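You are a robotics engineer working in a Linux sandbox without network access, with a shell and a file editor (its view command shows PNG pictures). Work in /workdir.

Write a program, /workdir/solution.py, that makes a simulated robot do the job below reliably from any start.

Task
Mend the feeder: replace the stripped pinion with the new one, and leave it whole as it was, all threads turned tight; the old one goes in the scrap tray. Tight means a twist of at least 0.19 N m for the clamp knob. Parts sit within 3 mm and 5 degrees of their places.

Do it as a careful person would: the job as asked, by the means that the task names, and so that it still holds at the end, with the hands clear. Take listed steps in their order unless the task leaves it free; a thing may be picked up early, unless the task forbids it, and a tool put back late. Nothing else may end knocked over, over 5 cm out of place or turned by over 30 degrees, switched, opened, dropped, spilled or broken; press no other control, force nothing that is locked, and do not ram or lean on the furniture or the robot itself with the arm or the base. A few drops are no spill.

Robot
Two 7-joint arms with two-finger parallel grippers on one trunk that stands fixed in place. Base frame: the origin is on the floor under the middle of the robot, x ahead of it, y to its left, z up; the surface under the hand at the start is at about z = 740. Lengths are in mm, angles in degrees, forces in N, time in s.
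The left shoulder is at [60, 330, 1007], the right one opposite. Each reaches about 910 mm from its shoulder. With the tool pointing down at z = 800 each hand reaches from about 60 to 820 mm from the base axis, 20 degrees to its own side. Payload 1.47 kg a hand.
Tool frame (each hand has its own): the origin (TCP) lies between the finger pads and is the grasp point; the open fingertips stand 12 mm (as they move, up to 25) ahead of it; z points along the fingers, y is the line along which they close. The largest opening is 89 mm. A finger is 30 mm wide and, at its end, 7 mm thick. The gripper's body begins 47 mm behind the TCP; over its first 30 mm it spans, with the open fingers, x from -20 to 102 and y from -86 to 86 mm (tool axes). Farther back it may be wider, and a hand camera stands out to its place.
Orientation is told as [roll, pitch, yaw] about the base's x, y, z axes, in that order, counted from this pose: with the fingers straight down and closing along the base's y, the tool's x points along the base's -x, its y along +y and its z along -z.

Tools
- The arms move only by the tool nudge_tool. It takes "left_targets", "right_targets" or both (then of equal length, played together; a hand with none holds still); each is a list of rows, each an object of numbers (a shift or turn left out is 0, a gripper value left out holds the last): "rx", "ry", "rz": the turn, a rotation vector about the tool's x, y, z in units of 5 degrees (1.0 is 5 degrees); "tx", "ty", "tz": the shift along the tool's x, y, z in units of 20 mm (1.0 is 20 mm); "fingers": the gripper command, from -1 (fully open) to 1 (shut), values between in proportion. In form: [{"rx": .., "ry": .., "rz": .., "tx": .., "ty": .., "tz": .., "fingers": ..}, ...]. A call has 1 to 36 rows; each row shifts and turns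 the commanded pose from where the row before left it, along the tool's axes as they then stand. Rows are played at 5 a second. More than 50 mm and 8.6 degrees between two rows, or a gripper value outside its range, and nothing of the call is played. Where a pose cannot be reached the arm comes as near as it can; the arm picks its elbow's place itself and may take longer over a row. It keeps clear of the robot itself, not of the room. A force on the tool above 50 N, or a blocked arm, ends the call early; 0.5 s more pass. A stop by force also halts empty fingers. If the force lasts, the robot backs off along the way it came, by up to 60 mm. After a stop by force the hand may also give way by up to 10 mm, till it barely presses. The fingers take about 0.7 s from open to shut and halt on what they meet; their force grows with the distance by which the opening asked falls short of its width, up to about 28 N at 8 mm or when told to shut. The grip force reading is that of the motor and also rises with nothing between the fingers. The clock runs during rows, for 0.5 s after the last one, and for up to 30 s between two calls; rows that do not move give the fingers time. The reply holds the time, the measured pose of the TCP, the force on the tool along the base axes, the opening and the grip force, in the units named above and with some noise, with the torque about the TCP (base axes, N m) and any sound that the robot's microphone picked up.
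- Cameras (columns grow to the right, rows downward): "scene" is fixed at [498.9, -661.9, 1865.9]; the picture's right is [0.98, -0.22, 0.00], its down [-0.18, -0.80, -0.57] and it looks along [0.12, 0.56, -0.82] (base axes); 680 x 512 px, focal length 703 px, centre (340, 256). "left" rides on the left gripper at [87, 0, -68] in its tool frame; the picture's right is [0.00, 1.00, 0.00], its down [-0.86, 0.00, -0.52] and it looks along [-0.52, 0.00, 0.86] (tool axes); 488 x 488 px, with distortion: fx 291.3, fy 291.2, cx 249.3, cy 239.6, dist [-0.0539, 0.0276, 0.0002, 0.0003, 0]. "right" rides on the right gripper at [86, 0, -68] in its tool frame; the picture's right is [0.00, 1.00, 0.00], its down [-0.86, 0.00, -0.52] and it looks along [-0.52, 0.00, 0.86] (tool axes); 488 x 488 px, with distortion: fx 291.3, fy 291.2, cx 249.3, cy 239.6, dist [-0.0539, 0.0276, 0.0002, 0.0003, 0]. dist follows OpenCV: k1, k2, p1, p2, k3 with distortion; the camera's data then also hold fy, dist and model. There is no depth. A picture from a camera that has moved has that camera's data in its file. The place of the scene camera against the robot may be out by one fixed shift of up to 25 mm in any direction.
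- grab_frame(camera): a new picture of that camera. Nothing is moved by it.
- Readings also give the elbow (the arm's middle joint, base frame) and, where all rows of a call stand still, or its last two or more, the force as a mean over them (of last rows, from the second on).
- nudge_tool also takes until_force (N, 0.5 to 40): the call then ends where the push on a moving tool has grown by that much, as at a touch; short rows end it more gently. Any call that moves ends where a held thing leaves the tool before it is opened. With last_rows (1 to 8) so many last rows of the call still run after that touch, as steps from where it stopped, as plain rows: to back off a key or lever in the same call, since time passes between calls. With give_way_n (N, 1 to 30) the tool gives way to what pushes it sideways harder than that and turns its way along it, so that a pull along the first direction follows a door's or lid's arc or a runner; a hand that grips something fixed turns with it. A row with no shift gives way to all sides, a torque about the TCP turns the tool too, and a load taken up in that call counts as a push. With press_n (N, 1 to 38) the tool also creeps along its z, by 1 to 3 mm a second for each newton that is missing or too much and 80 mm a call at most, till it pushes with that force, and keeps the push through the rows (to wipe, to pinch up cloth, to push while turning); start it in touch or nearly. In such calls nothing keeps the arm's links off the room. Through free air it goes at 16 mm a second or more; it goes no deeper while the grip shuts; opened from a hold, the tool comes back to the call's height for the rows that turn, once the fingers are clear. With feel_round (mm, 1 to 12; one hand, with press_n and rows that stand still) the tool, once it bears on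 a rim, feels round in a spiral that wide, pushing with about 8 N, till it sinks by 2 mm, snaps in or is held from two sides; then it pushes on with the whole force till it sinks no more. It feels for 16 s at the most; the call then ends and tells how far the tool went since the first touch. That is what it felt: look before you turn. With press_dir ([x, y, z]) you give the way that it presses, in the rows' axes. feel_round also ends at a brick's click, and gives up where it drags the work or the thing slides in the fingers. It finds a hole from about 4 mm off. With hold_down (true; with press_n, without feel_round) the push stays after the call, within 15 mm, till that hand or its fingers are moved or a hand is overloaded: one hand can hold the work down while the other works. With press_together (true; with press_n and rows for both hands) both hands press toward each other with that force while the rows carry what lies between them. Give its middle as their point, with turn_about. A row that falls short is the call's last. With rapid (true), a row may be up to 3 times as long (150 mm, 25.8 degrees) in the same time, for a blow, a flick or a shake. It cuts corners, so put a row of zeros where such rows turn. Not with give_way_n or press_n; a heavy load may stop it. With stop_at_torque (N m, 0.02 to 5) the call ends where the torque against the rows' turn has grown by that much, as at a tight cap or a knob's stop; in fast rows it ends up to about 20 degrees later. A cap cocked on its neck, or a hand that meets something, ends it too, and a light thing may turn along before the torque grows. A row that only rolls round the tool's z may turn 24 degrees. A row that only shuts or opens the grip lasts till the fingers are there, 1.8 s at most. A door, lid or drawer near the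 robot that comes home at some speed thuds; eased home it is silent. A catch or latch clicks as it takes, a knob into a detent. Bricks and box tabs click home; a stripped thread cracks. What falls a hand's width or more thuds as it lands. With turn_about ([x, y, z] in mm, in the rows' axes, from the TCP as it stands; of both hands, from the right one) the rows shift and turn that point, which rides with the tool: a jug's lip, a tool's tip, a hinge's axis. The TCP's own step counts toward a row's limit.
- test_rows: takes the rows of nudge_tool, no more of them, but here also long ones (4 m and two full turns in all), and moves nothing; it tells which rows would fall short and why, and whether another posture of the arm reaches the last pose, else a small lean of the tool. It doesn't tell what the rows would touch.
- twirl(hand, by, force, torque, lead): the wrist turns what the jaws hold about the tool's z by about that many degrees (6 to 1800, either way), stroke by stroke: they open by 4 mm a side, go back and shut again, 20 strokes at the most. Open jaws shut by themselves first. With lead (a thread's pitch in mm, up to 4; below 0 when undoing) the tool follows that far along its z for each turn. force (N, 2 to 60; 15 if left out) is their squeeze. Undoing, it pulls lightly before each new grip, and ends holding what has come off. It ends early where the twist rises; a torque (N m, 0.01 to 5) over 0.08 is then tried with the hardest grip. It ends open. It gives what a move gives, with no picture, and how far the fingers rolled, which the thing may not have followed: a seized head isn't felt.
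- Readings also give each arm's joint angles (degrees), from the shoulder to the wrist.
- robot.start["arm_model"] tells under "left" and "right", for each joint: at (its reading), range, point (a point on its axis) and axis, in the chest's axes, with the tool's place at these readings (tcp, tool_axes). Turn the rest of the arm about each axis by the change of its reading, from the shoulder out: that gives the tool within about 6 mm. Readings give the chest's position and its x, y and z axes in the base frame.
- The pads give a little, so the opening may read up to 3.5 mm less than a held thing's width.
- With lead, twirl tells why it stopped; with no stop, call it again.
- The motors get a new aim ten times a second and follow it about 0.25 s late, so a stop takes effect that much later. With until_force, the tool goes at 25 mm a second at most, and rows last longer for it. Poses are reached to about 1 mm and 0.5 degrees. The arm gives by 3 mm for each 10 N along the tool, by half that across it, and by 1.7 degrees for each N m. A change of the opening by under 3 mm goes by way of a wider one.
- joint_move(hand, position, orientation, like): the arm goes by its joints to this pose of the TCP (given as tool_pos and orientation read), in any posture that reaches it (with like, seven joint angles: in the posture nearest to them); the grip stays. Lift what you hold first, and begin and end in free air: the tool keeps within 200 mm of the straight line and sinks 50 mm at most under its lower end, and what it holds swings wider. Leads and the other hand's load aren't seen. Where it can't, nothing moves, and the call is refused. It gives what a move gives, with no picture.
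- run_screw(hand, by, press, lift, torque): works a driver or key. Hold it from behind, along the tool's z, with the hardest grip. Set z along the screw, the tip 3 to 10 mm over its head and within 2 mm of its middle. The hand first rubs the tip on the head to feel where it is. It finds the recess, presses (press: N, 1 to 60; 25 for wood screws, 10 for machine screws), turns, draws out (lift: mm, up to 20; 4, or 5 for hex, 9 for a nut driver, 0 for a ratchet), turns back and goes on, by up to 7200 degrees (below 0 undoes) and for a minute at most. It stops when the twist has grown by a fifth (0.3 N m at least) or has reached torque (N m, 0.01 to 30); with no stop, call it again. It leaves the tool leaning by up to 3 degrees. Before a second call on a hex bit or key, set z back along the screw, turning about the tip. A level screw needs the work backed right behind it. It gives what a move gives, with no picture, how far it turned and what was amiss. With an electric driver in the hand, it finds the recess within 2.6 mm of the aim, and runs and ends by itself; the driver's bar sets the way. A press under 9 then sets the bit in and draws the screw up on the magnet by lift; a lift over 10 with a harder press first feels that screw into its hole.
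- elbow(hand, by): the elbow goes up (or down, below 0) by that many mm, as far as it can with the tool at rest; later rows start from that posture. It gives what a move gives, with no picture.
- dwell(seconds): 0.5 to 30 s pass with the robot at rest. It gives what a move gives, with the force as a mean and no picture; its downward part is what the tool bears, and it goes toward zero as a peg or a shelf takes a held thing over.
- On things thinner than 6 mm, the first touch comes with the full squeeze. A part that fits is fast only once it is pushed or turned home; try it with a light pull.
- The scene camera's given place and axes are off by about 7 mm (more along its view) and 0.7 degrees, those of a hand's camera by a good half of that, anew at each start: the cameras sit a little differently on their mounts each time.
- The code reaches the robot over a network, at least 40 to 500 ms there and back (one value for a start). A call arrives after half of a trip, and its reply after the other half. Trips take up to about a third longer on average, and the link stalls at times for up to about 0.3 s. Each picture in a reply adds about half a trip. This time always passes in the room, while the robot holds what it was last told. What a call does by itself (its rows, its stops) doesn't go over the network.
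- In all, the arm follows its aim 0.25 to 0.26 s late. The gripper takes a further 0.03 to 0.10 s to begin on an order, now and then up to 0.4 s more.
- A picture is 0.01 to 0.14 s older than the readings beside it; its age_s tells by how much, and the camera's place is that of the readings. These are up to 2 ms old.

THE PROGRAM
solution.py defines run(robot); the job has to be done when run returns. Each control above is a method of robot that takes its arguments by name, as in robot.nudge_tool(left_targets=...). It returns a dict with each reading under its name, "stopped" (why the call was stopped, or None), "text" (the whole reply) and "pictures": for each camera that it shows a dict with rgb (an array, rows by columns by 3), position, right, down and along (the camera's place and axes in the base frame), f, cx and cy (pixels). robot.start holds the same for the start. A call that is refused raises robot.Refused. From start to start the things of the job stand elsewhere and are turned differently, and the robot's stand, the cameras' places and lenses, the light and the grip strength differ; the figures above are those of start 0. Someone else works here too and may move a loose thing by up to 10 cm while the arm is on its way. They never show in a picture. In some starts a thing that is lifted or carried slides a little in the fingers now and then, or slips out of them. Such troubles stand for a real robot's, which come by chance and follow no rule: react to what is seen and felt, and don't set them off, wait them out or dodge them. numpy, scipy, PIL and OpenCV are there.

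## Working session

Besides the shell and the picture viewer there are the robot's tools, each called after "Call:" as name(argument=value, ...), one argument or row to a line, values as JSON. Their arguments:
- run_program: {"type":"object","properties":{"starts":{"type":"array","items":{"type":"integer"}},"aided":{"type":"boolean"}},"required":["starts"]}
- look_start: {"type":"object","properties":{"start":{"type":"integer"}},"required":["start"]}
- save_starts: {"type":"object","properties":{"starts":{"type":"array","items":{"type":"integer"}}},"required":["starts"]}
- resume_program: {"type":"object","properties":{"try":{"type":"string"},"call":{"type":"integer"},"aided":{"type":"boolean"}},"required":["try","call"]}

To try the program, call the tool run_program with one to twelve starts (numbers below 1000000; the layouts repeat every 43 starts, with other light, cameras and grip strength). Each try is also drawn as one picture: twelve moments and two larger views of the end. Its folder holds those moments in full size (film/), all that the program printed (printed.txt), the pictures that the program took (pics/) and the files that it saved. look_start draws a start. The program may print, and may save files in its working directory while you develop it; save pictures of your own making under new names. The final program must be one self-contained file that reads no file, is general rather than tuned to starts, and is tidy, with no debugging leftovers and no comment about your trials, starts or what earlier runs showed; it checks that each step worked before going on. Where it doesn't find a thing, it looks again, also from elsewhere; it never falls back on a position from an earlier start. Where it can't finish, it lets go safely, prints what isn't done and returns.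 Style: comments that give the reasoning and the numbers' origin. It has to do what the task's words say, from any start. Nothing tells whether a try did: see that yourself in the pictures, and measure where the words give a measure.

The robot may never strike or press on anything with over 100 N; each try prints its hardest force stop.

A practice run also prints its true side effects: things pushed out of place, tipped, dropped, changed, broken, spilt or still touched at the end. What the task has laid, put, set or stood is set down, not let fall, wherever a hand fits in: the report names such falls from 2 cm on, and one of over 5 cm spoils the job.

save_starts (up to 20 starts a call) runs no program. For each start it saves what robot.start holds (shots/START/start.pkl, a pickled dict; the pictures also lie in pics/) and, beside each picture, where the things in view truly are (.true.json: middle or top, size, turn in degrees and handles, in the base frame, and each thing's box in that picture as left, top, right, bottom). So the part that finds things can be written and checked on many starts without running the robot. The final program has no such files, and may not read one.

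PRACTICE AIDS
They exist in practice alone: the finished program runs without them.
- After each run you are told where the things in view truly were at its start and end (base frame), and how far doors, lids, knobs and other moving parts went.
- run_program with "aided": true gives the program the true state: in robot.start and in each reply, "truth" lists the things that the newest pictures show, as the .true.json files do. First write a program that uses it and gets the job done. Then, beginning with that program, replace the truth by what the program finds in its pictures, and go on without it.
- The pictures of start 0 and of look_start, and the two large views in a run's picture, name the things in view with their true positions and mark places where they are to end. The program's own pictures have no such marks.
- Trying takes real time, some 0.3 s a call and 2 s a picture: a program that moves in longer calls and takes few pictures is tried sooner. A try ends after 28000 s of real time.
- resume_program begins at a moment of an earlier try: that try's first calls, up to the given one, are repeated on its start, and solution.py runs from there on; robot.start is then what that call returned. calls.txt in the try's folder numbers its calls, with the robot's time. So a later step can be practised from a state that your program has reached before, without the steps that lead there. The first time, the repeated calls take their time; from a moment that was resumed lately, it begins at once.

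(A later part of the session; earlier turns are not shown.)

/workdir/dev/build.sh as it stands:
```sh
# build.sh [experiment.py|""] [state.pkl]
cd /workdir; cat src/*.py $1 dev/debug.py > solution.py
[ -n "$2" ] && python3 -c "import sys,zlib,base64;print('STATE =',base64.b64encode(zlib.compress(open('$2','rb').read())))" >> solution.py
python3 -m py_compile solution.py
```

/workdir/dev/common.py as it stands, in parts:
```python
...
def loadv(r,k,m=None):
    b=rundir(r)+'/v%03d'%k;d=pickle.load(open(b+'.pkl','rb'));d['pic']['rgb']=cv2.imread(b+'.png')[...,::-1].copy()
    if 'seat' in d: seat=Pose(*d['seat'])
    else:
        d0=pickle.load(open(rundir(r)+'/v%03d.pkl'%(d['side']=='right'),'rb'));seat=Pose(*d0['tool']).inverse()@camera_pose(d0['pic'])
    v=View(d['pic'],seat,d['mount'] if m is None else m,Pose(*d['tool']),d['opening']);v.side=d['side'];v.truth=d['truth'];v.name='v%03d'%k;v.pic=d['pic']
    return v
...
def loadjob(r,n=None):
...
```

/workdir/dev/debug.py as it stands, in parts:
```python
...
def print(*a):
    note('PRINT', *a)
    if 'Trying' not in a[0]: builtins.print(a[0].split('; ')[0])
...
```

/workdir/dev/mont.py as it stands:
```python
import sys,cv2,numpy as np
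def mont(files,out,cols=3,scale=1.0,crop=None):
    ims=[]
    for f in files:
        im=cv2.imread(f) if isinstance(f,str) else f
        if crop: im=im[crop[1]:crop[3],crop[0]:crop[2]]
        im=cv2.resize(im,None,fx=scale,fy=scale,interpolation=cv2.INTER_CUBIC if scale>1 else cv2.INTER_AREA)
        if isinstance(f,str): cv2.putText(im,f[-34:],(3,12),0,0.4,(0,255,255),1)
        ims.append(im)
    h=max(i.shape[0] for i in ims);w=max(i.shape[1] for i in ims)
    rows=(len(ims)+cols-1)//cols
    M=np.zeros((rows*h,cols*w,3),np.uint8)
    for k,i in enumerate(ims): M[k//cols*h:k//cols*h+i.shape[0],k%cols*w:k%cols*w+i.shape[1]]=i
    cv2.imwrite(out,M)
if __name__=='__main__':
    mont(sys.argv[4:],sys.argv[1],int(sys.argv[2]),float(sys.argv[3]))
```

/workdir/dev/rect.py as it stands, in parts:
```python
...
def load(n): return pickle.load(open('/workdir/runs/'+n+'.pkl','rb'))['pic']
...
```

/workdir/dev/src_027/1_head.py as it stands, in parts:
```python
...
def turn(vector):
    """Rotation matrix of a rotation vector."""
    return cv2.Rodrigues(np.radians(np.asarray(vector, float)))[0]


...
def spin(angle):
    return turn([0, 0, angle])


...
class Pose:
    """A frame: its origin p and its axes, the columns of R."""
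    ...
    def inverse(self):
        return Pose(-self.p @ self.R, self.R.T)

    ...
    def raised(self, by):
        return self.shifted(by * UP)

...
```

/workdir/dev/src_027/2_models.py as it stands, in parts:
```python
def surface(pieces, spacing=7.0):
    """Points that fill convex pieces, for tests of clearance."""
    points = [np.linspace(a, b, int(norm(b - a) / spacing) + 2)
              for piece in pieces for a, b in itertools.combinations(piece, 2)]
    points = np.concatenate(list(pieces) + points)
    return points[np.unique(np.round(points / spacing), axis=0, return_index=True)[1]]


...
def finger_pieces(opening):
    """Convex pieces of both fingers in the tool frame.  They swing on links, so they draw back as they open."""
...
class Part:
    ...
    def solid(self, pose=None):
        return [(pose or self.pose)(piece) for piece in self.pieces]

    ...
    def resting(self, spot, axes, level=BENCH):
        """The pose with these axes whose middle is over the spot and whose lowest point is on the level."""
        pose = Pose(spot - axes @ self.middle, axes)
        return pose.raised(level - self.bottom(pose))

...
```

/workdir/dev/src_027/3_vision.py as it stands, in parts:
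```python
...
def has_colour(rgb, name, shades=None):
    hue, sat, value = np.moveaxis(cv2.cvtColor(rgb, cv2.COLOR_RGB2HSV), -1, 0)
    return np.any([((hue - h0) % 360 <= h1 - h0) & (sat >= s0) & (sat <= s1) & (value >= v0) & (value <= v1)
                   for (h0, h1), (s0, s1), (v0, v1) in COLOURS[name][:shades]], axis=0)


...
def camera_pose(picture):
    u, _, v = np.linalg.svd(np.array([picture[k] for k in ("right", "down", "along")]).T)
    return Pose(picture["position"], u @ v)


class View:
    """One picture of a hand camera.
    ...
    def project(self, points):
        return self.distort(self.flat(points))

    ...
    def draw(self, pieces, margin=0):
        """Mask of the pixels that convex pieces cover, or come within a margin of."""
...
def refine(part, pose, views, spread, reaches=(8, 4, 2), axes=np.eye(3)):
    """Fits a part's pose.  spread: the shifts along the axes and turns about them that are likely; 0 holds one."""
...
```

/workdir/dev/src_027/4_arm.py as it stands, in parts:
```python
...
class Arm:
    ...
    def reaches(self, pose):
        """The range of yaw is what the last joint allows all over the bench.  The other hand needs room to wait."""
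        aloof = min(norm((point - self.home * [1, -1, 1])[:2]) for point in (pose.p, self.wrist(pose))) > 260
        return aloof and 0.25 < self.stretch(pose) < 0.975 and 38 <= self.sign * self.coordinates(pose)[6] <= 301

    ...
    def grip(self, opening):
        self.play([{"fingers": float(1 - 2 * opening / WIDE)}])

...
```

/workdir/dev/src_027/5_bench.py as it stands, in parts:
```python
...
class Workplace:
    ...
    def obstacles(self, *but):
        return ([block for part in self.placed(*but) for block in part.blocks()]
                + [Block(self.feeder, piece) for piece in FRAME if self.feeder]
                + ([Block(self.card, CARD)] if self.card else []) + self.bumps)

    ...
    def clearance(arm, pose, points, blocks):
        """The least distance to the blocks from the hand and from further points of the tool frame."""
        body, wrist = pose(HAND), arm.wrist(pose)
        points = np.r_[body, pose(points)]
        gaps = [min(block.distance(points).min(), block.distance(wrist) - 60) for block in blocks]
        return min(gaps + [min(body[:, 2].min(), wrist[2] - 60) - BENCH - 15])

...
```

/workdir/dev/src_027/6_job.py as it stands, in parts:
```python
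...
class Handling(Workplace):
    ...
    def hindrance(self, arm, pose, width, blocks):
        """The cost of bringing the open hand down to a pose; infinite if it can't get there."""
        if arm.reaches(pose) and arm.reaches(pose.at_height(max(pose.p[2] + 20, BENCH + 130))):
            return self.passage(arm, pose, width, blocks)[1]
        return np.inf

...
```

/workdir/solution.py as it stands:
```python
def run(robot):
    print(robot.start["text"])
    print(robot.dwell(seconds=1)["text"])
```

View /workdir/dev/m1.png

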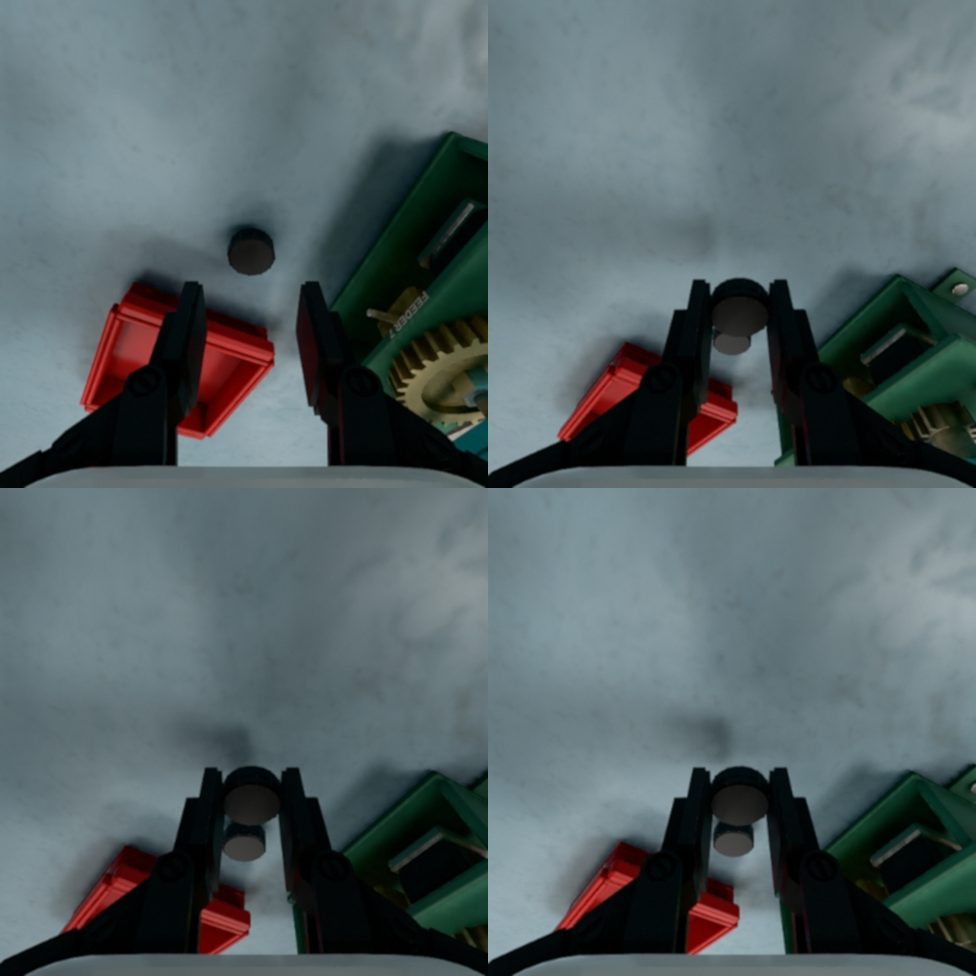

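```bash
cd /workdir && bash dev/build.sh "" && echo ok
```

```text
ok
```

Call:
run_program(
  starts=[100],
  aided=true,
)

```text
start 100: the program ran to its end; ended at 1132 s after 283 calls; force stops 0; side effects: none; picture: runs/029_start100/film.png
truly, at the start (base frame, mm): new pinion middle [727.0, 186.0, 753.0], turned 131.0 degrees; gear bridge middle [655.0, 100.0, 836.0], turned -90.0 degrees; clamp knob middle [655.0, 166.0, 843.0], turned -90.0 degrees; clamp knob middle [655.0, 34.0, 843.0], turned -90.0 degrees; stripped pinion middle [655.0, 130.0, 811.0], turned -90.0 degrees; scrap tray top [526.0, -34.0, 744.0], turned -96.0 degrees; scrap tray middle [526.0, -34.0, 755.0], turned -96.0 degrees
truly, at the end (base frame, mm): new pinion middle [655.0, 130.0, 811.0], turned 150.0 degrees; gear bridge middle [656.0, 100.0, 836.0], turned -90.0 degrees; clamp knob middle [655.0, 166.0, 843.0], turned -128.0 degrees; clamp knob middle [655.0, 34.0, 843.0], turned -69.0 degrees; stripped pinion middle [526.0, -35.0, 757.0], turned -90.0 degrees; scrap tray top [526.0, -34.0, 744.0], turned -96.0 degrees; yellow relay middle [605.0, 495.0, 753.0], turned -84.0 degrees; terminal block middle [605.0, 555.0, 751.0], turned -94.0 degrees
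The feeder is mended.
```

```bash
cd /workdir && grep "in hand\|PRINT\|set down" runs/029_start100/log.txt | cut -c1-260; for s in 61 63 67; do echo == $s; tail -n 32 runs/026_start$s/log.txt | cut -c1-230; done
```

```text
[72 320s]    in hand v017 clamp knob open 25.9 share 1.0 moved [-0.46  0.    1.52] [ 0. -0. -0.] | prior true ([550.0, 80.0, 792.0], -105.0, 0) err [-0.   0.3  0.5] yaw 5.2 tilt 0.2 | fit err [ 0.2 -0.1 -1. ] yaw 5.2 tilt 0.2
[74 325s] set down clamp knob 1.0
[95 524s]    in hand v019 clamp knob open 25.8 share 1.0 moved [-0.46 -0.    1.05] [-0. -0. -0.] | prior true ([520.0, 141.0, 793.0], -116.0, 0) err [ 0.4 -0.7  0.6] yaw 5.7 tilt 0.1 | fit err [ 0.5 -1.2 -0.4] yaw 5.7 tilt 0.1
[97 530s] set down clamp knob 0.4
[113 557s]    in hand v022 gear bridge open 26.0 share 0.96 moved [ 0.01  0.   -0.37] [ 0.   -0.    0.31] | prior true ([426.0, 216.0, 792.0], -90.0, 1) err [-0.4  0.  -0.2] yaw -0.1 tilt 0.0 | fit err [-0.4 -0.   0.2] yaw -0.4 tilt 0.0
[115 562s] set down gear bridge -0.2
[131 587s]    in hand v025 stripped pinion open 17.6 share 0.66 moved [ 0.46 -0.   -0.29] [0.   0.   1.24] | prior true ([526.0, -35.0, 802.0], -90.0, 1) err [ 0.3  0.4 -0.4] yaw -0.2 tilt 0.0 | fit err [ 0.5 -0.  -0.1] yaw -1.4 tilt 0.0
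[133 593s] set down stripped pinion 0.1
[150 618s]    in hand v028 new pinion open 17.1 share 0.95 moved [-0.59  0.    0.89] [0.   0.   0.24] | prior true ([655.0, 131.0, 847.0], 150.0, 0) err [ 0.1  0.2 -0.2] yaw -0.4 tilt 0.1 | fit err [ 0.4  0.7 -1.1] yaw -0.6 tilt 0.1
[174 656s]    in hand v031 gear bridge open 25.8 share 0.96 moved [ 0.44  0.   -0.18] [0.   0.   0.12] | prior true ([654.0, 99.0, 863.0], -90.0, 0) err [0.4 0.9 0.4] yaw -0.5 tilt 0.3 | fit err [0.4 0.5 0.6] yaw -0.7 tilt 0.3
[198 693s]    in hand v034 clamp knob open 25.9 share 1.0 moved [-0.95 -0.    0.87] [ 0.  0. -0.] | prior true ([655.0, 167.0, 863.0], -96.0, 1) err [ 0.2 -0.   0.7] yaw 6.1 tilt 0.3 | fit err [ 0.2 -1.  -0.2] yaw 6.1 tilt 0.3
[229 891s] PRINT Trying again: the grip on the clamp knob reads 0.0 mm, not 26.
[253 936s]    in hand v041 clamp knob open 26.1 share 1.0 moved [-0.72 -0.    0.86] [ 0. -0. -0.] | prior true ([654.0, 35.0, 863.0], -41.0, 0) err [ 0.4 -0.4  0.4] yaw 10.6 tilt 0.1 | fit err [ 0.4 -1.1 -0.5] yaw 10.6 tilt 0.1
[283 1132s] PRINT The feeder is mended.
== 61
[344 1174s] recognise clamp knob ['v056', 'v057'] [(0, 740.0, 0.75, 0.69), (42, 740.0, 0.69, 0.64), (42, 740.0, 0.54, 0.64), (90, 740.0, 0.42, 0.57), (90, 740.0, 0.46, 0.62), (180, 740.0, 0.44, 0.66)]
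[344 1174s] recognise clamp knob ['v056', 'v057'] [(2, 738.6, 0.72, 0.7), (4, 738.3, 0.71, 0.7), (50, 735.5, 0.8, 0.71), (105, 735.4, 0.68, 0.67), (78, 735.8, 0.56, 0.64), (179, 742.8, 0.77, 0.7)]
[344 1174s] recognise clamp knob ['v055', 'v056', 'v057'] [(0, 740.0, 0.72, 0.74), (42, 740.0, 0.49, 0.69), (42, 740.0, 0.45, 0.7), (90, 740.0, 0.45, 0.64), (90, 740.0, 0.49, 0.64), (180, 740.0, 0.36, 0.71)]
[344 1174s] recognise clamp knob ['v055', 'v056', 'v057'] [(13, 737.7, 0.79, 0.75), (17, 737.3, 0.76, 0.76), (24, 736.7, 0.78, 0.76), (93, 737.4, 0.53, 0.68), (95, 737.9, 0.5, 0.67), (169, 740.9, 0.77, 0.75)]
[344 1174s]    found clamp knob true ([601.0, -58.0, 751.0], -171.0, 165) err [ 0.1  0.  -3. ] yaw 3.0 tilt 0.0
[344 1174s] PRINT Trying again: the hands can't get at the clamp knob.
[356 1214s] recognise clamp knob ['v059', 'v060'] [(0, 740.0, 0.79, 0.7), (42, 740.0, 0.65, 0.67), (42, 740.0, 0.56, 0.66), (90, 740.0, 0.47, 0.6), (90, 740.0, 0.57, 0.61), (180, 740.0, 0.46, 0.67)]
[356 1214s] recognise clamp knob ['v059', 'v060'] [(3, 738.6, 0.76, 0.72), (31, 735.7, 0.72, 0.71), (52, 735.3, 0.82, 0.72), (107, 735.3, 0.72, 0.71), (80, 736.5, 0.49, 0.65), (177, 742.4, 0.79, 0.72)]
[356 1214s]    found clamp knob true ([601.0, -58.0, 751.0], -171.0, 165) err [ 0.1 -0.4 -3. ] yaw 9.0 tilt 0.0
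[356 1214s] PRINT Trying again: the hands can't get at the clamp knob.
[367 1247s] recognise clamp knob ['v062', 'v063'] [(0, 740.0, 0.68, 0.82), (42, 740.0, 0.56, 0.75), (42, 740.0, 0.44, 0.77), (90, 740.0, 0.4, 0.68), (90, 740.0, 0.43, 0.73), (180, 740.0, 0.37, 0.79)]
[367 1247s] recognise clamp knob ['v062', 'v063'] [(15, 737.9, 0.74, 0.83), (15, 738.0, 0.66, 0.84), (18, 737.4, 0.72, 0.84), (85, 736.1, 0.55, 0.77), (95, 737.0, 0.48, 0.76), (165, 740.4, 0.76, 0.83)]
[367 1247s]    found clamp knob true ([601.0, -58.0, 751.0], -171.0, 165) err [ 0. -0. -3.] yaw 3.0 tilt 0.0
[367 1247s] PRINT Trying again: the hands can't get at the clamp knob.
[378 1282s] recognise clamp knob ['v065', 'v066'] [(0, 740.0, 0.68, 0.82), (42, 740.0, 0.57, 0.76), (42, 740.0, 0.39, 0.78), (90, 740.0, 0.47, 0.68), (90, 740.0, 0.41, 0.74), (180, 740.0, 0.32, 0.8)]
[378 1282s] recognise clamp knob ['v065', 'v066'] [(14, 737.7, 0.73, 0.83), (17, 737.4, 0.68, 0.84), (22, 736.9, 0.75, 0.84), (86, 736.3, 0.55, 0.76), (89, 737.7, 0.52, 0.76), (164, 740.1, 0.76, 0.83)]
[378 1282s]    found clamp knob true ([601.0, -58.0, 751.0], -171.0, 165) err [-0.3 -0.1 -3. ] yaw -9.0 tilt 0.0
[378 1282s] PRINT Trying again: the hands can't get at the clamp knob.
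[389 1318s] recognise clamp knob ['v068', 'v069'] [(0, 740.0, 0.69, 0.83), (42, 740.0, 0.56, 0.75), (42, 740.0, 0.33, 0.77), (90, 740.0, 0.38, 0.68), (90, 740.0, 0.43, 0.73), (180, 740.0, 0.32, 0.78)]
[389 1318s] recognise clamp knob ['v068', 'v069'] [(10, 738.3, 0.71, 0.83), (20, 737.3, 0.71, 0.85), (24, 737.0, 0.73, 0.84), (86, 736.4, 0.52, 0.76), (97, 736.1, 0.36, 0.75), (167, 740.7, 0.76, 0.83)]
[389 1318s]    found clamp knob true ([601.0, -58.0, 751.0], -171.0, 165) err [ 0.1 -0.1 -3. ] yaw -15.0 tilt 0.0
[389 1318s] PRINT Trying again: the hands can't get at the clamp knob.
[400 1352s] recognise clamp knob ['v071', 'v072'] [(0, 740.0, 0.66, 0.82), (42, 740.0, 0.53, 0.76), (42, 740.0, 0.28, 0.77), (90, 740.0, 0.35, 0.69), (90, 740.0, 0.39, 0.73), (180, 740.0, 0.35, 0.78)]
[400 1352s] recognise clamp knob ['v071', 'v072'] [(9, 738.2, 0.7, 0.83), (15, 737.5, 0.67, 0.85), (25, 736.7, 0.73, 0.85), (86, 736.0, 0.56, 0.78), (94, 735.9, 0.42, 0.76), (164, 740.1, 0.73, 0.84)]
[400 1352s]    found clamp knob true ([601.0, -58.0, 751.0], -171.0, 165) err [-0.1 -0.2 -3. ] yaw -3.0 tilt 0.0
[400 1352s] PRINT Trying again: the hands can't get at the clamp knob.
[411 1387s] recognise clamp knob ['v074', 'v075'] [(0, 740.0, 0.63, 0.83), (42, 740.0, 0.5, 0.76), (42, 740.0, 0.3, 0.77), (90, 740.0, 0.46, 0.68), (90, 740.0, 0.39, 0.73), (180, 740.0, 0.25, 0.81)]
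[411 1387s] recognise clamp knob ['v074', 'v075'] [(11, 738.0, 0.69, 0.83), (15, 737.5, 0.66, 0.85), (23, 736.8, 0.72, 0.85), (84, 736.0, 0.58, 0.78), (99, 735.9, 0.41, 0.77), (166, 740.2, 0.72, 0.84)]
[411 1387s]    found clamp knob true ([601.0, -58.0, 751.0], -171.0, 165) err [-0. -0. -3.] yaw -3.0 tilt 0.0
[411 1387s] PRINT Trying again: the hands can't get at the clamp knob.
[411 1387s] PRINT Stopped because the hands can't get at the clamp knob. Not done: tightening the second knob; a last look at the tray; moving the hands clear.
[414 1412s] real time 1123 cpu 156 pics 76
== 63
[268 811s] seated gear bridge 0.96 [0.67 0.48 0.46]
[268 811s]    seated gear bridge true ([606.0, -49.0, 836.0], -90.0, 0) err [-0.9 -0.8 -0.1] yaw -0.1 tilt 0.0
[268 811s] STEP tightening the first knob
[268 811s] plan clamp knob 40 left [570.14  65.64 771.5    0.    -0.     0.   288.  ] [605.02  16.2  872.36   0.    -0.     0.   270.04]
[273 827s] confirm clamp knob v041 0.99 [ 0.34 -0.23  0.  ]
[273 827s]    confirmed clamp knob true ([570.0, 65.0, 748.0], -83.0, 0) err [0.5 0.4 0. ] yaw 11.0 tilt 0.0
[286 842s]    in hand v042 clamp knob open 26.4 share 1.0 moved [-0.9  -0.    0.83] [-0.  0.  0.] | prior true ([606.0, 17.0, 862.0], -101.0, 0) err [-0.3 -0.  -0.1] yaw 11.1 tilt 0.4 | fit err [-0.3 -0.9 -0.9] yaw 11.1 tilt 0.4
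[294 851s] sink [ 0.02 -0.07  0.04] [1.1 0.5 0.3]
[295 857s] first turn [ 0.02 -0.27 -0.66] [-2.   0.5  4.8]
[298 901s] twirl 540 None 540.0 [604.9  16.2 869.5]
[300 942s] twirl 540 None 540.0 [604.8  16.6 871.3]
[302 982s] twirl 540 None 540.0 [604.7  16.2 870.3]
[305 1020s] twirl 540 the twist at the wrist rose to the torque asked for 350.0 [605.1  15.3 870.8]
[309 1024s] seated clamp knob 0.91 [ 0.    0.   -0.41]
[309 1024s]    seated clamp knob true ([605.0, 16.0, 843.0], -129.0, 0) err [ 0.   0.2 -0.1] yaw 9.0 tilt 0.0
[309 1024s] STEP tightening the second knob
[309 1024s] plan clamp knob 271 left [529.99  -7.44 769.21  -9.03 -51.21   0.   170.  ] [492.31   3.12 766.41 -27.57   4.86   0.   260.  ]
[313 1031s] confirm clamp knob v044 0.08 [ 0.59 -1.16  0.  ]
[313 1031s]    confirmed clamp knob true ([556.0, -7.0, 751.0], -156.0, 30) err [-11.6  -3.    2.1] yaw -4.0 tilt 90.0
[313 1031s] PRINT Trying again: the clamp knob is no longer where it was.
[406 1199s] PRINT Trying again: the clamp knob was not found.
[500 1371s] recognise clamp knob ['v100', 'v101'] [(0, 740.0, 0.22, 0.12), (42, 740.0, 0.2, 0.12), (42, 740.0, 0.2, 0.11), (90, 740.0, 0.2, 0.08), (90, 740.0, 0.2, 0.1), (180, 740.0, 0.23, 0.12)]
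[500 1371s] recognise clamp knob ['v100', 'v101'] [(46, 789.8, 0.11, 0.17), (48, 793.6, 0.09, 0.17), (42, 794.4, 0.12, 0.16), (92, 786.5, 0.13, 0.2), (88, 787.9, 0.08, 0.2), (134, 785.1, 0.11, 0.18)]
[503 1377s] recognise clamp knob ['v100', 'v102'] [(0, 740.0, 0.18, 0.12), (42, 740.0, 0.16, 0.1), (42, 740.0, 0.22, 0.12), (90, 740.0, 0.22, 0.14), (90, 740.0, 0.2, 0.15), (180, 740.0, 0.2, 0.12)]
[503 1377s] recognise clamp knob ['v100', 'v102'] [(69, 788.4, 0.15, 0.2), (54, 790.6, 0.12, 0.2), (69, 788.5, 0.12, 0.2), (84, 790.0, 0.17, 0.22), (85, 788.2, 0.13, 0.22), (121, 782.0, 0.2, 0.22)]
[503 1377s] recognise clamp knob ['v101', 'v102'] [(0, 740.0, 0.09, 0.0), (42, 740.0, 0.12, 0.0), (42, 740.0, 0.18, 0.0), (90, 740.0, 0.16, 0.0), (90, 740.0, 0.06, 0.0), (180, 740.0, 0.07, 0.0)]
[503 1377s] recognise clamp knob ['v101', 'v102'] [(2, 790.6, 0.05, 0.18), (59, 785.6, 0.24, 0.27), (52, 788.2, 0.11, 0.21), (100, 781.6, 0.11, 0.05), (76, 790.6, 0.09, 0.2), (177, 794.8, 0.09, 0.18)]
[503 1377s] recognise clamp knob ['v100', 'v101', 'v102'] [(0, 740.0, 0.17, 0.08), (42, 740.0, 0.14, 0.07), (42, 740.0, 0.16, 0.08), (90, 740.0, 0.17, 0.09), (90, 740.0, 0.13, 0.1), (180, 740.0, 0.13, 0.08)]
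[503 1377s] recognise clamp knob ['v100', 'v101', 'v102'] [(11, 785.7, 0.06, 0.16), (54, 795.0, 0.2, 0.2), (54, 787.0, 0.07, 0.19), (88, 787.9, 0.14, 0.2), (87, 787.9, 0.08, 0.21), (163, 788.5, 0.05, 0.17)]
[506 1384s] PRINT Trying again: the clamp knob was not found.
[506 1384s] PRINT Stopped because the clamp knob was not found. Not done: tightening the second knob; a last look at the tray; moving the hands clear.
[510 1398s] real time 1058 cpu 40 pics 104
== 67
[418 1138s] seated clamp knob 1.0 [ 0.    0.   -0.35]
[418 1138s]    seated clamp knob true ([605.0, 166.0, 843.0], -124.0, 0) err [-0.1  0.3  0.4] yaw 4.0 tilt 0.0
[418 1138s] STEP tightening the second knob
[418 1138s] plan clamp knob 16 left [499.67  33.43 771.5    0.    -0.     0.   260.  ] [604.88  34.27 872.87   0.    -0.     0.   269.98]
[422 1146s] confirm clamp knob v067 1.0 [4.19 0.71 0.  ]
[422 1146s]    confirmed clamp knob true ([504.0, 34.0, 748.0], -110.0, 0) err [-0.1  0.1  0. ] yaw 10.0 tilt 0.0
[426 1152s] INJECT drop clamp knob row 5
[428 1155s]    dropped near [555.1  34.4 877.8]
[428 1155s] PRINT Trying again: a part slipped out of the fingers (injected).
[441 1183s] recognise clamp knob ['v069', 'v070'] [(0, 740.0, 0.9, 0.9), (42, 740.0, 0.3, 0.83), (42, 740.0, 0.6, 0.85), (90, 740.0, 0.49, 0.78), (90, 740.0, 0.53, 0.78), (180, 740.0, 0.56, 0.8)]
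[441 1183s]    found clamp knob true ([545.0, 33.0, 748.0], -103.0, 0) err [ 0.3 -0.2  0. ] yaw -5.0 tilt 0.0
[441 1183s] plan clamp knob 225 left [536.07  30.87 775.5    5.2  -24.45   0.   192.  ] [475.74  48.03 775.5    5.2  -24.45   0.   192.  ]
[445 1198s] confirm clamp knob v071 0.75 [-0.52  0.07  0.  ]
[445 1198s]    confirmed clamp knob true ([545.0, 33.0, 748.0], -103.0, 0) err [-0.2 -0.1  0. ] yaw -5.0 tilt 0.0
[453 1208s]    in hand v072 clamp knob open 25.5 share 0.58 moved [-3.05 -0.    2.72] [ 0.  0. -0.] | prior true ([487.0, 49.0, 794.0], -103.0, 1) err [-1.   0.2 -0.4] yaw -5.0 tilt 0.0 | fit err [-2.6 -0.1 -4.1] yaw -5.0 tilt 0.0
[455 1212s] set down clamp knob -3.7
[468 1231s] recognise clamp knob ['v074', 'v075'] [(0, 740.0, 1.0, 0.89), (42, 740.0, 0.48, 0.85), (42, 740.0, 0.32, 0.85), (90, 740.0, 0.53, 0.73), (90, 740.0, 0.49, 0.78), (180, 740.0, 0.62, 0.8)]
[468 1231s]    found clamp knob true ([487.0, 51.0, 748.0], -103.0, 0) err [-0.5 -0.1  0. ] yaw 1.0 tilt 0.0
[468 1231s] plan clamp knob 16 left [486.54  50.91 771.5    0.    -0.     0.   258.  ] [604.88  34.27 872.87   0.    -0.     0.   269.98]
[472 1242s] confirm clamp knob v076 1.0 [ 0.23 -0.17  0.  ]
[472 1242s]    confirmed clamp knob true ([487.0, 51.0, 748.0], -103.0, 0) err [-0.2 -0.3  0. ] yaw 1.0 tilt 0.0
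[477 1248s] INJECT drop clamp knob row 9
[479 1253s]    dropped near [605.   33.6 883.8]
[479 1253s] PRINT Trying again: a part slipped out of the fingers (injected).
[507 1309s] recognise clamp knob ['v081', 'v084'] [(0, 740.0, 0.29, 0.25), (42, 740.0, 0.21, 0.33), (42, 740.0, 0.25, 0.34), (90, 740.0, 0.19, 0.29), (90, 740.0, 0.24, 0.3), (180, 740.0, 0.18, 0.28)]
[507 1309s] recognise clamp knob ['v081', 'v084'] [(41, 733.3, 0.37, 0.33), (55, 726.7, 0.34, 0.29), (56, 739.7, 0.28, 0.38), (108, 711.2, 0.19, 0.22), (60, 721.5, 0.29, 0.27), (129, 710.2, 0.36, 0.25)]
[522 1336s] recognise clamp knob ['v086', 'v089'] [(0, 740.0, 0.29, 0.31), (42, 740.0, 0.23, 0.37), (42, 740.0, 0.36, 0.38), (90, 740.0, 0.27, 0.34), (90, 740.0, 0.29, 0.33), (180, 740.0, 0.14, 0.32)]
[522 1336s] recognise clamp knob ['v086', 'v089'] [(74, 702.2, 0.4, 0.2), (59, 733.3, 0.31, 0.38), (58, 741.6, 0.44, 0.41), (101, 739.1, 0.27, 0.36), (58, 738.2, 0.24, 0.39), (140, 727.1, 0.24, 0.33)]
[613 1508s] PRINT Trying again: the clamp knob was not found.
[769 1823s] PRINT Trying again: the clamp knob was not found.
[769 1823s] PRINT Stopped because the clamp knob was not found. Not done: tightening the second knob; a last look at the tray; moving the hands clear.
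[772 1831s] real time 1325 cpu 76 pics 169
```

```bash
cd /workdir && cat > dev/t14.py <<'E'
from common import *
import json
ref=loadv((29,100),19)
d=json.load(open('/workdir/runs/027_start100/pics/121_left.json'))
pic=dict(ref.pic); 
for k in ('position','right','down','along'): pic[k]=d[k]
pic['rgb']=cv2.imread('/workdir/runs/027_start100/pics/121_left.png')[...,::-1].copy()
seat=ref.tool.inverse()@ref.nominal
tool=camera_pose(pic)@seat.inverse()
v=View(pic,seat,ref.mount,tool,26.1)
job=loadjob((29,100),90)
k=job.knobs[0]
p0=Pose(tool([0,0,TIP+7]),spin(tool.yaw))
for mask in (0,1):
    if mask: v.own|=v.draw(job.knobs[1].resting(np.array([545,80,740.]),np.eye(3)) and job.knobs[1].solid(job.knobs[1].resting(np.array([545,80,740.]),np.eye(3))),margin=3)
    pose,share=refine(k,p0,[v],(3,0,3,0,0,10),(16,8,4,2),tool.R)
    print(mask,share,tool.inverse()(pose.p)-tool.inverse()(p0.p))
E
cd dev && python3 t14.py; cat show.py; python3 show.py 26 61 56 57 62 63 && cp m1.png m2.png && python3 show.py 26 63 44 45 46 47
```

```text
0 0.603448275862069 [ 18.35   0.   -22.99]
1 1.0 [-0.98  0.    1.67]
from common import *
# show.py run start k...   pictures over their colour labels
r=(int(sys.argv[1]),int(sys.argv[2]));V=[loadv(r,int(k)) for k in sys.argv[3:]]
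mont([overlay(v,[],1) for v in V]+[labels(v) for v in V],'/workdir/dev/m1.png',len(V))
```

View /workdir/dev/m2.png

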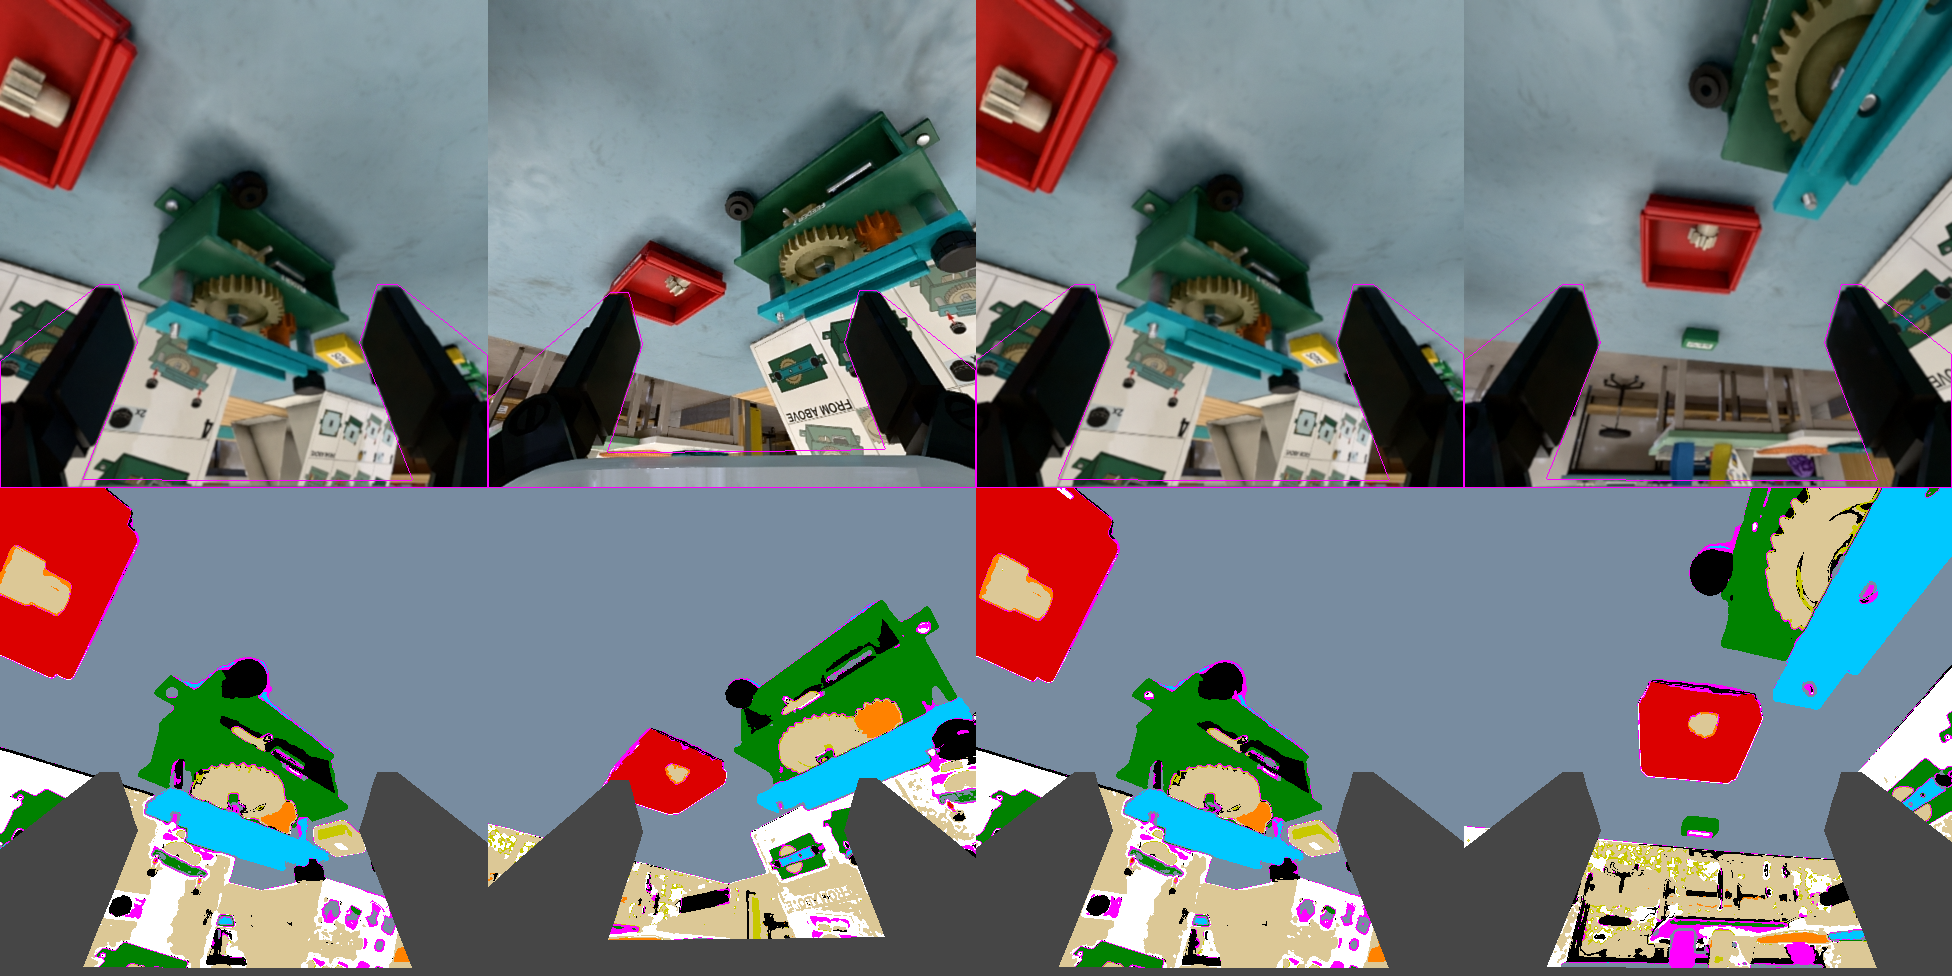

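View /workdir/dev/m1.png

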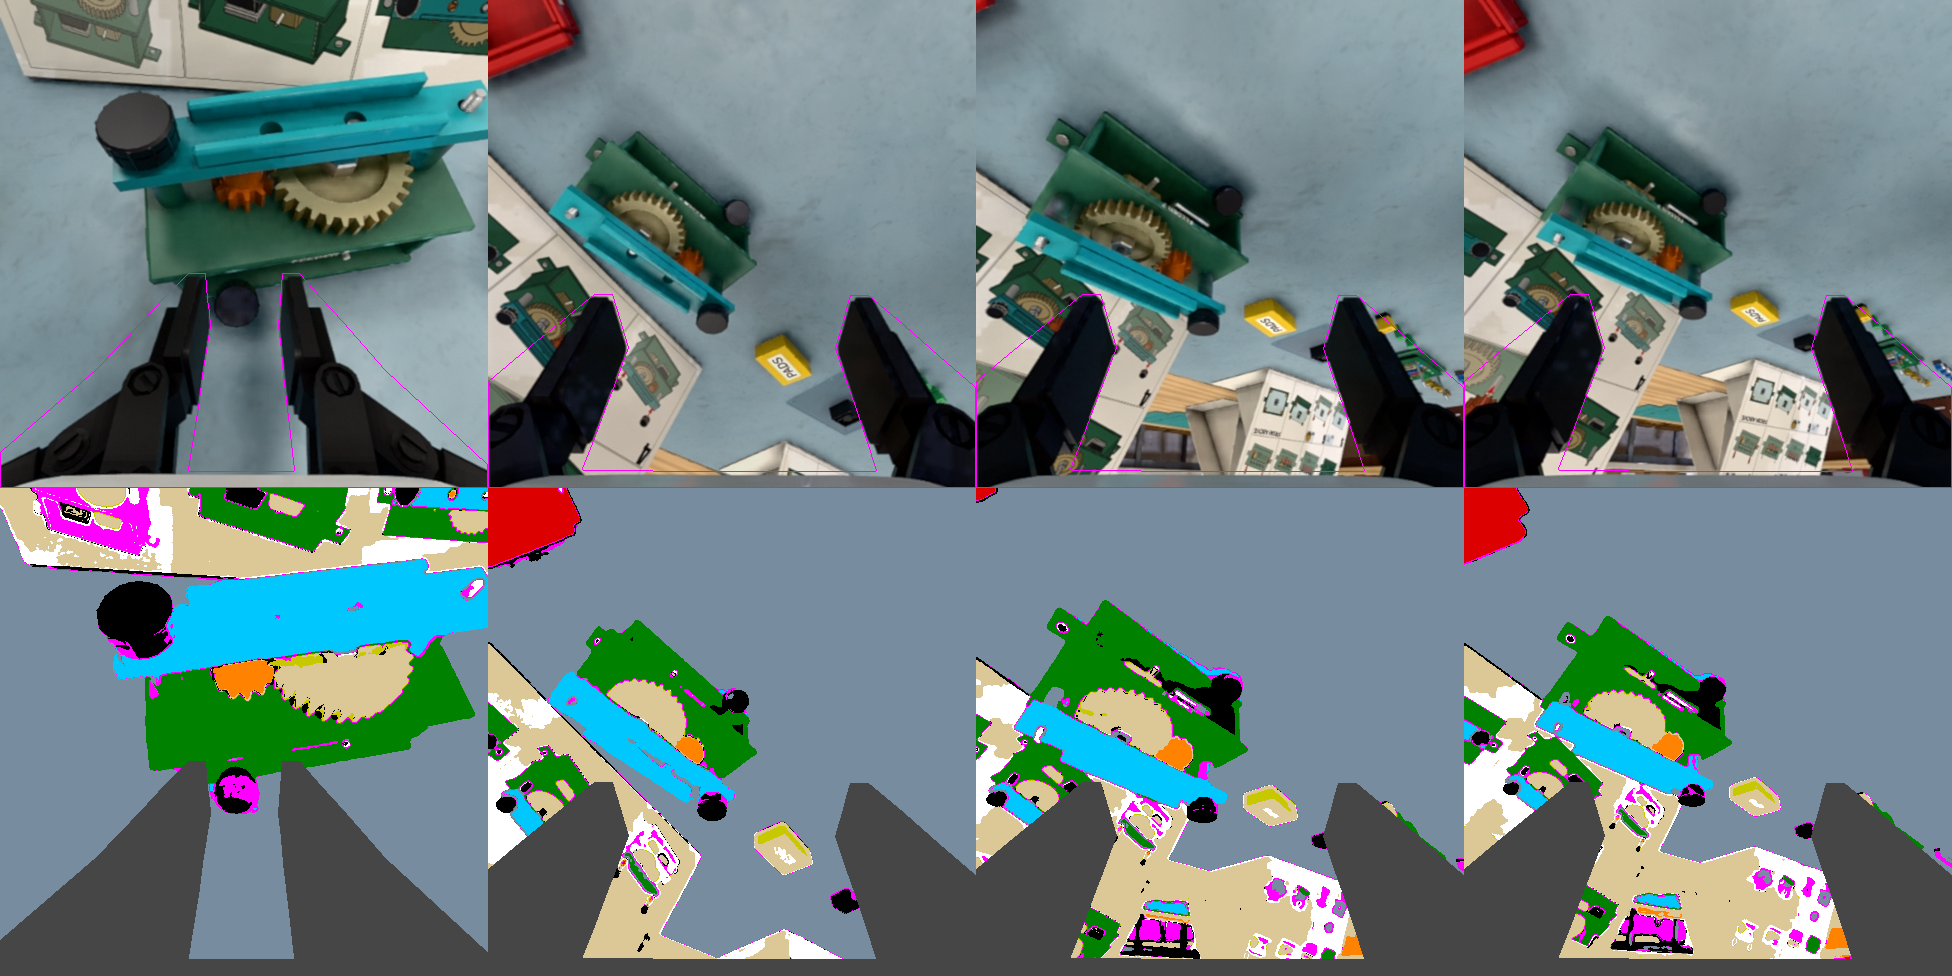

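```bash
cd /workdir/dev && cat > t15.py <<'E'
from common import *
job=loadjob((26,61))
for p in job.parts: print(p.name,p.known,p.pose.p)
k=job.knobs[1]; k.pose=k.resting(np.array([601,-58,740.]),np.eye(3)); k.known=True
blocks=job.obstacles(k)
for arm in job.arms:
  for pitch,aside in ((0,8),(0,-8),(10,0),(20,0),(30,0),(25,10),(25,16),(40,0)):
    tool,w=k.grip(180,pitch,aside)
    f=surface(finger_pieces(w+5))
    print(arm.side,pitch,aside,tool.p,arm.reaches(tool),[round(job.clearance(arm,tool.raised(u),f,blocks),1) for u in (0,20,45,80)], round(job.clearance(arm,tool,f[:0],blocks),1))
for pitch in (0,10,20,30):
  for ahead in (0,6):
    R=spin(180)@FINGERS_DOWN@turn([0,pitch,0]); tool=Pose(np.array([601-ahead,-58,756])-R@[0,0,TIP],R)
    print(pitch,ahead,[job.hindrance(a,tool,-PLAY,blocks) for a in job.arms])
ims=[]
for r,ks in (((26,63),(44,45,46,47)),((26,61),(56,57,62,63))):
  for kk in ks:
    v=loadv(r,kk); c=v.project(np.array([556,-7,751.] if r[1]==63 else [601,-58,751.])).astype(int)
    sl=np.s_[c[1]-50:c[1]+50,c[0]-50:c[0]+50]
    a=np.clip(v.rgb[sl][...,::-1]*3,0,255).astype(np.uint8)
    m=v.mask('black')[sl]; g=has_colour(v.smooth,'green')[sl]
    hsv=cv2.cvtColor(v.smooth,cv2.COLOR_RGB2HSV)[sl]
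    g2=(hsv[...,0]>100)&(hsv[...,0]<175)&(hsv[...,1]>0.4)&(hsv[...,2]>6)
    b=np.zeros_like(a); b[m]=255; b[m&g]=(0,160,0); 
    b2=np.zeros_like(a); b2[m]=255; b2[m&g2]=(0,160,0)
    ims.append(cv2.resize(np.vstack([a,b,b2]),None,fx=2,fy=2,interpolation=cv2.INTER_NEAREST))
cv2.imwrite('m1.png',np.hstack(ims))
E
python3 t15.py
```

```text
clamp knob True [655.    66.26 835.05]
clamp knob True [550.44 -63.57 740.  ]
gear bridge True [655.03   0.26 828.05]
stripped pinion True [ 629.31 -197.97  760.41]
new pinion True [655.02  30.26 798.05]
scrap tray True [ 626.06 -216.61  740.  ]
left 0 8 [593.  -58.  771.5] True [np.float64(-0.9), np.float64(4.5), np.float64(5.0), np.float64(21.5)] -0.9
left 0 -8 [609.  -58.  771.5] True [np.float64(-11.0), np.float64(-11.0), np.float64(-6.5), np.float64(16.5)] 7.2
left 10 0 [606.35 -58.   773.72] True [np.float64(-11.7), np.float64(-12.4), np.float64(-2.4), np.float64(16.6)] -0.7
left 20 0 [602.53 -58.   775.12] True [np.float64(-12.1), np.float64(-12.1), np.float64(-3.4), np.float64(16.9)] 10.4
left 30 0 [598.67 -58.   775.65] True [np.float64(-11.1), np.float64(-11.1), np.float64(-2.3), np.float64(17.9)] 19.5
left 25 10 [591.54 -58.   775.5 ] True [np.float64(-2.6), np.float64(-2.6), np.float64(4.5), np.float64(26.4)] 16.5
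left 25 16 [586.1 -58.  775.5] True [np.float64(2.8), np.float64(2.8), np.float64(6.7), np.float64(31.3)] 20.1
left 40 0 [594.88 -58.   775.29] True [np.float64(-9.4), np.float64(-9.4), np.float64(0.7), np.float64(19.7)] 35.7
right 0 8 [593.  -58.  771.5] True [np.float64(-0.9), np.float64(4.5), np.float64(5.0), np.float64(21.5)] -0.9
right 0 -8 [609.  -58.  771.5] True [np.float64(-11.0), np.float64(-11.0), np.float64(-6.5), np.float64(16.5)] 7.2
right 10 0 [606.35 -58.   773.72] True [np.float64(-11.7), np.float64(-12.4), np.float64(-2.4), np.float64(16.6)] -0.7
right 20 0 [602.53 -58.   775.12] True [np.float64(-12.1), np.float64(-12.1), np.float64(-3.4), np.float64(16.9)] 10.4
right 30 0 [598.67 -58.   775.65] True [np.float64(-11.1), np.float64(-11.1), np.float64(-2.3), np.float64(17.9)] 19.5
right 25 10 [591.54 -58.   775.5 ] True [np.float64(-2.6), np.float64(-2.6), np.float64(4.5), np.float64(26.4)] 16.5
right 25 16 [586.1 -58.  775.5] True [np.float64(2.8), np.float64(2.8), np.float64(6.7), np.float64(31.3)] 20.1
right 40 0 [594.88 -58.   775.29] True [np.float64(-9.4), np.float64(-9.4), np.float64(0.7), np.float64(19.7)] 35.7
0 0 [inf, inf]
0 6 [inf, inf]
10 0 [inf, inf]
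10 6 [np.float64(64.34783236988324), np.float64(64.34783236988324)]
20 0 [inf, inf]
20 6 [np.float64(50.81329415887694), np.float64(50.81329415887694)]
30 0 [inf, inf]
30 6 [np.float64(28.71313143733687), np.float64(28.71313143733687)]
```

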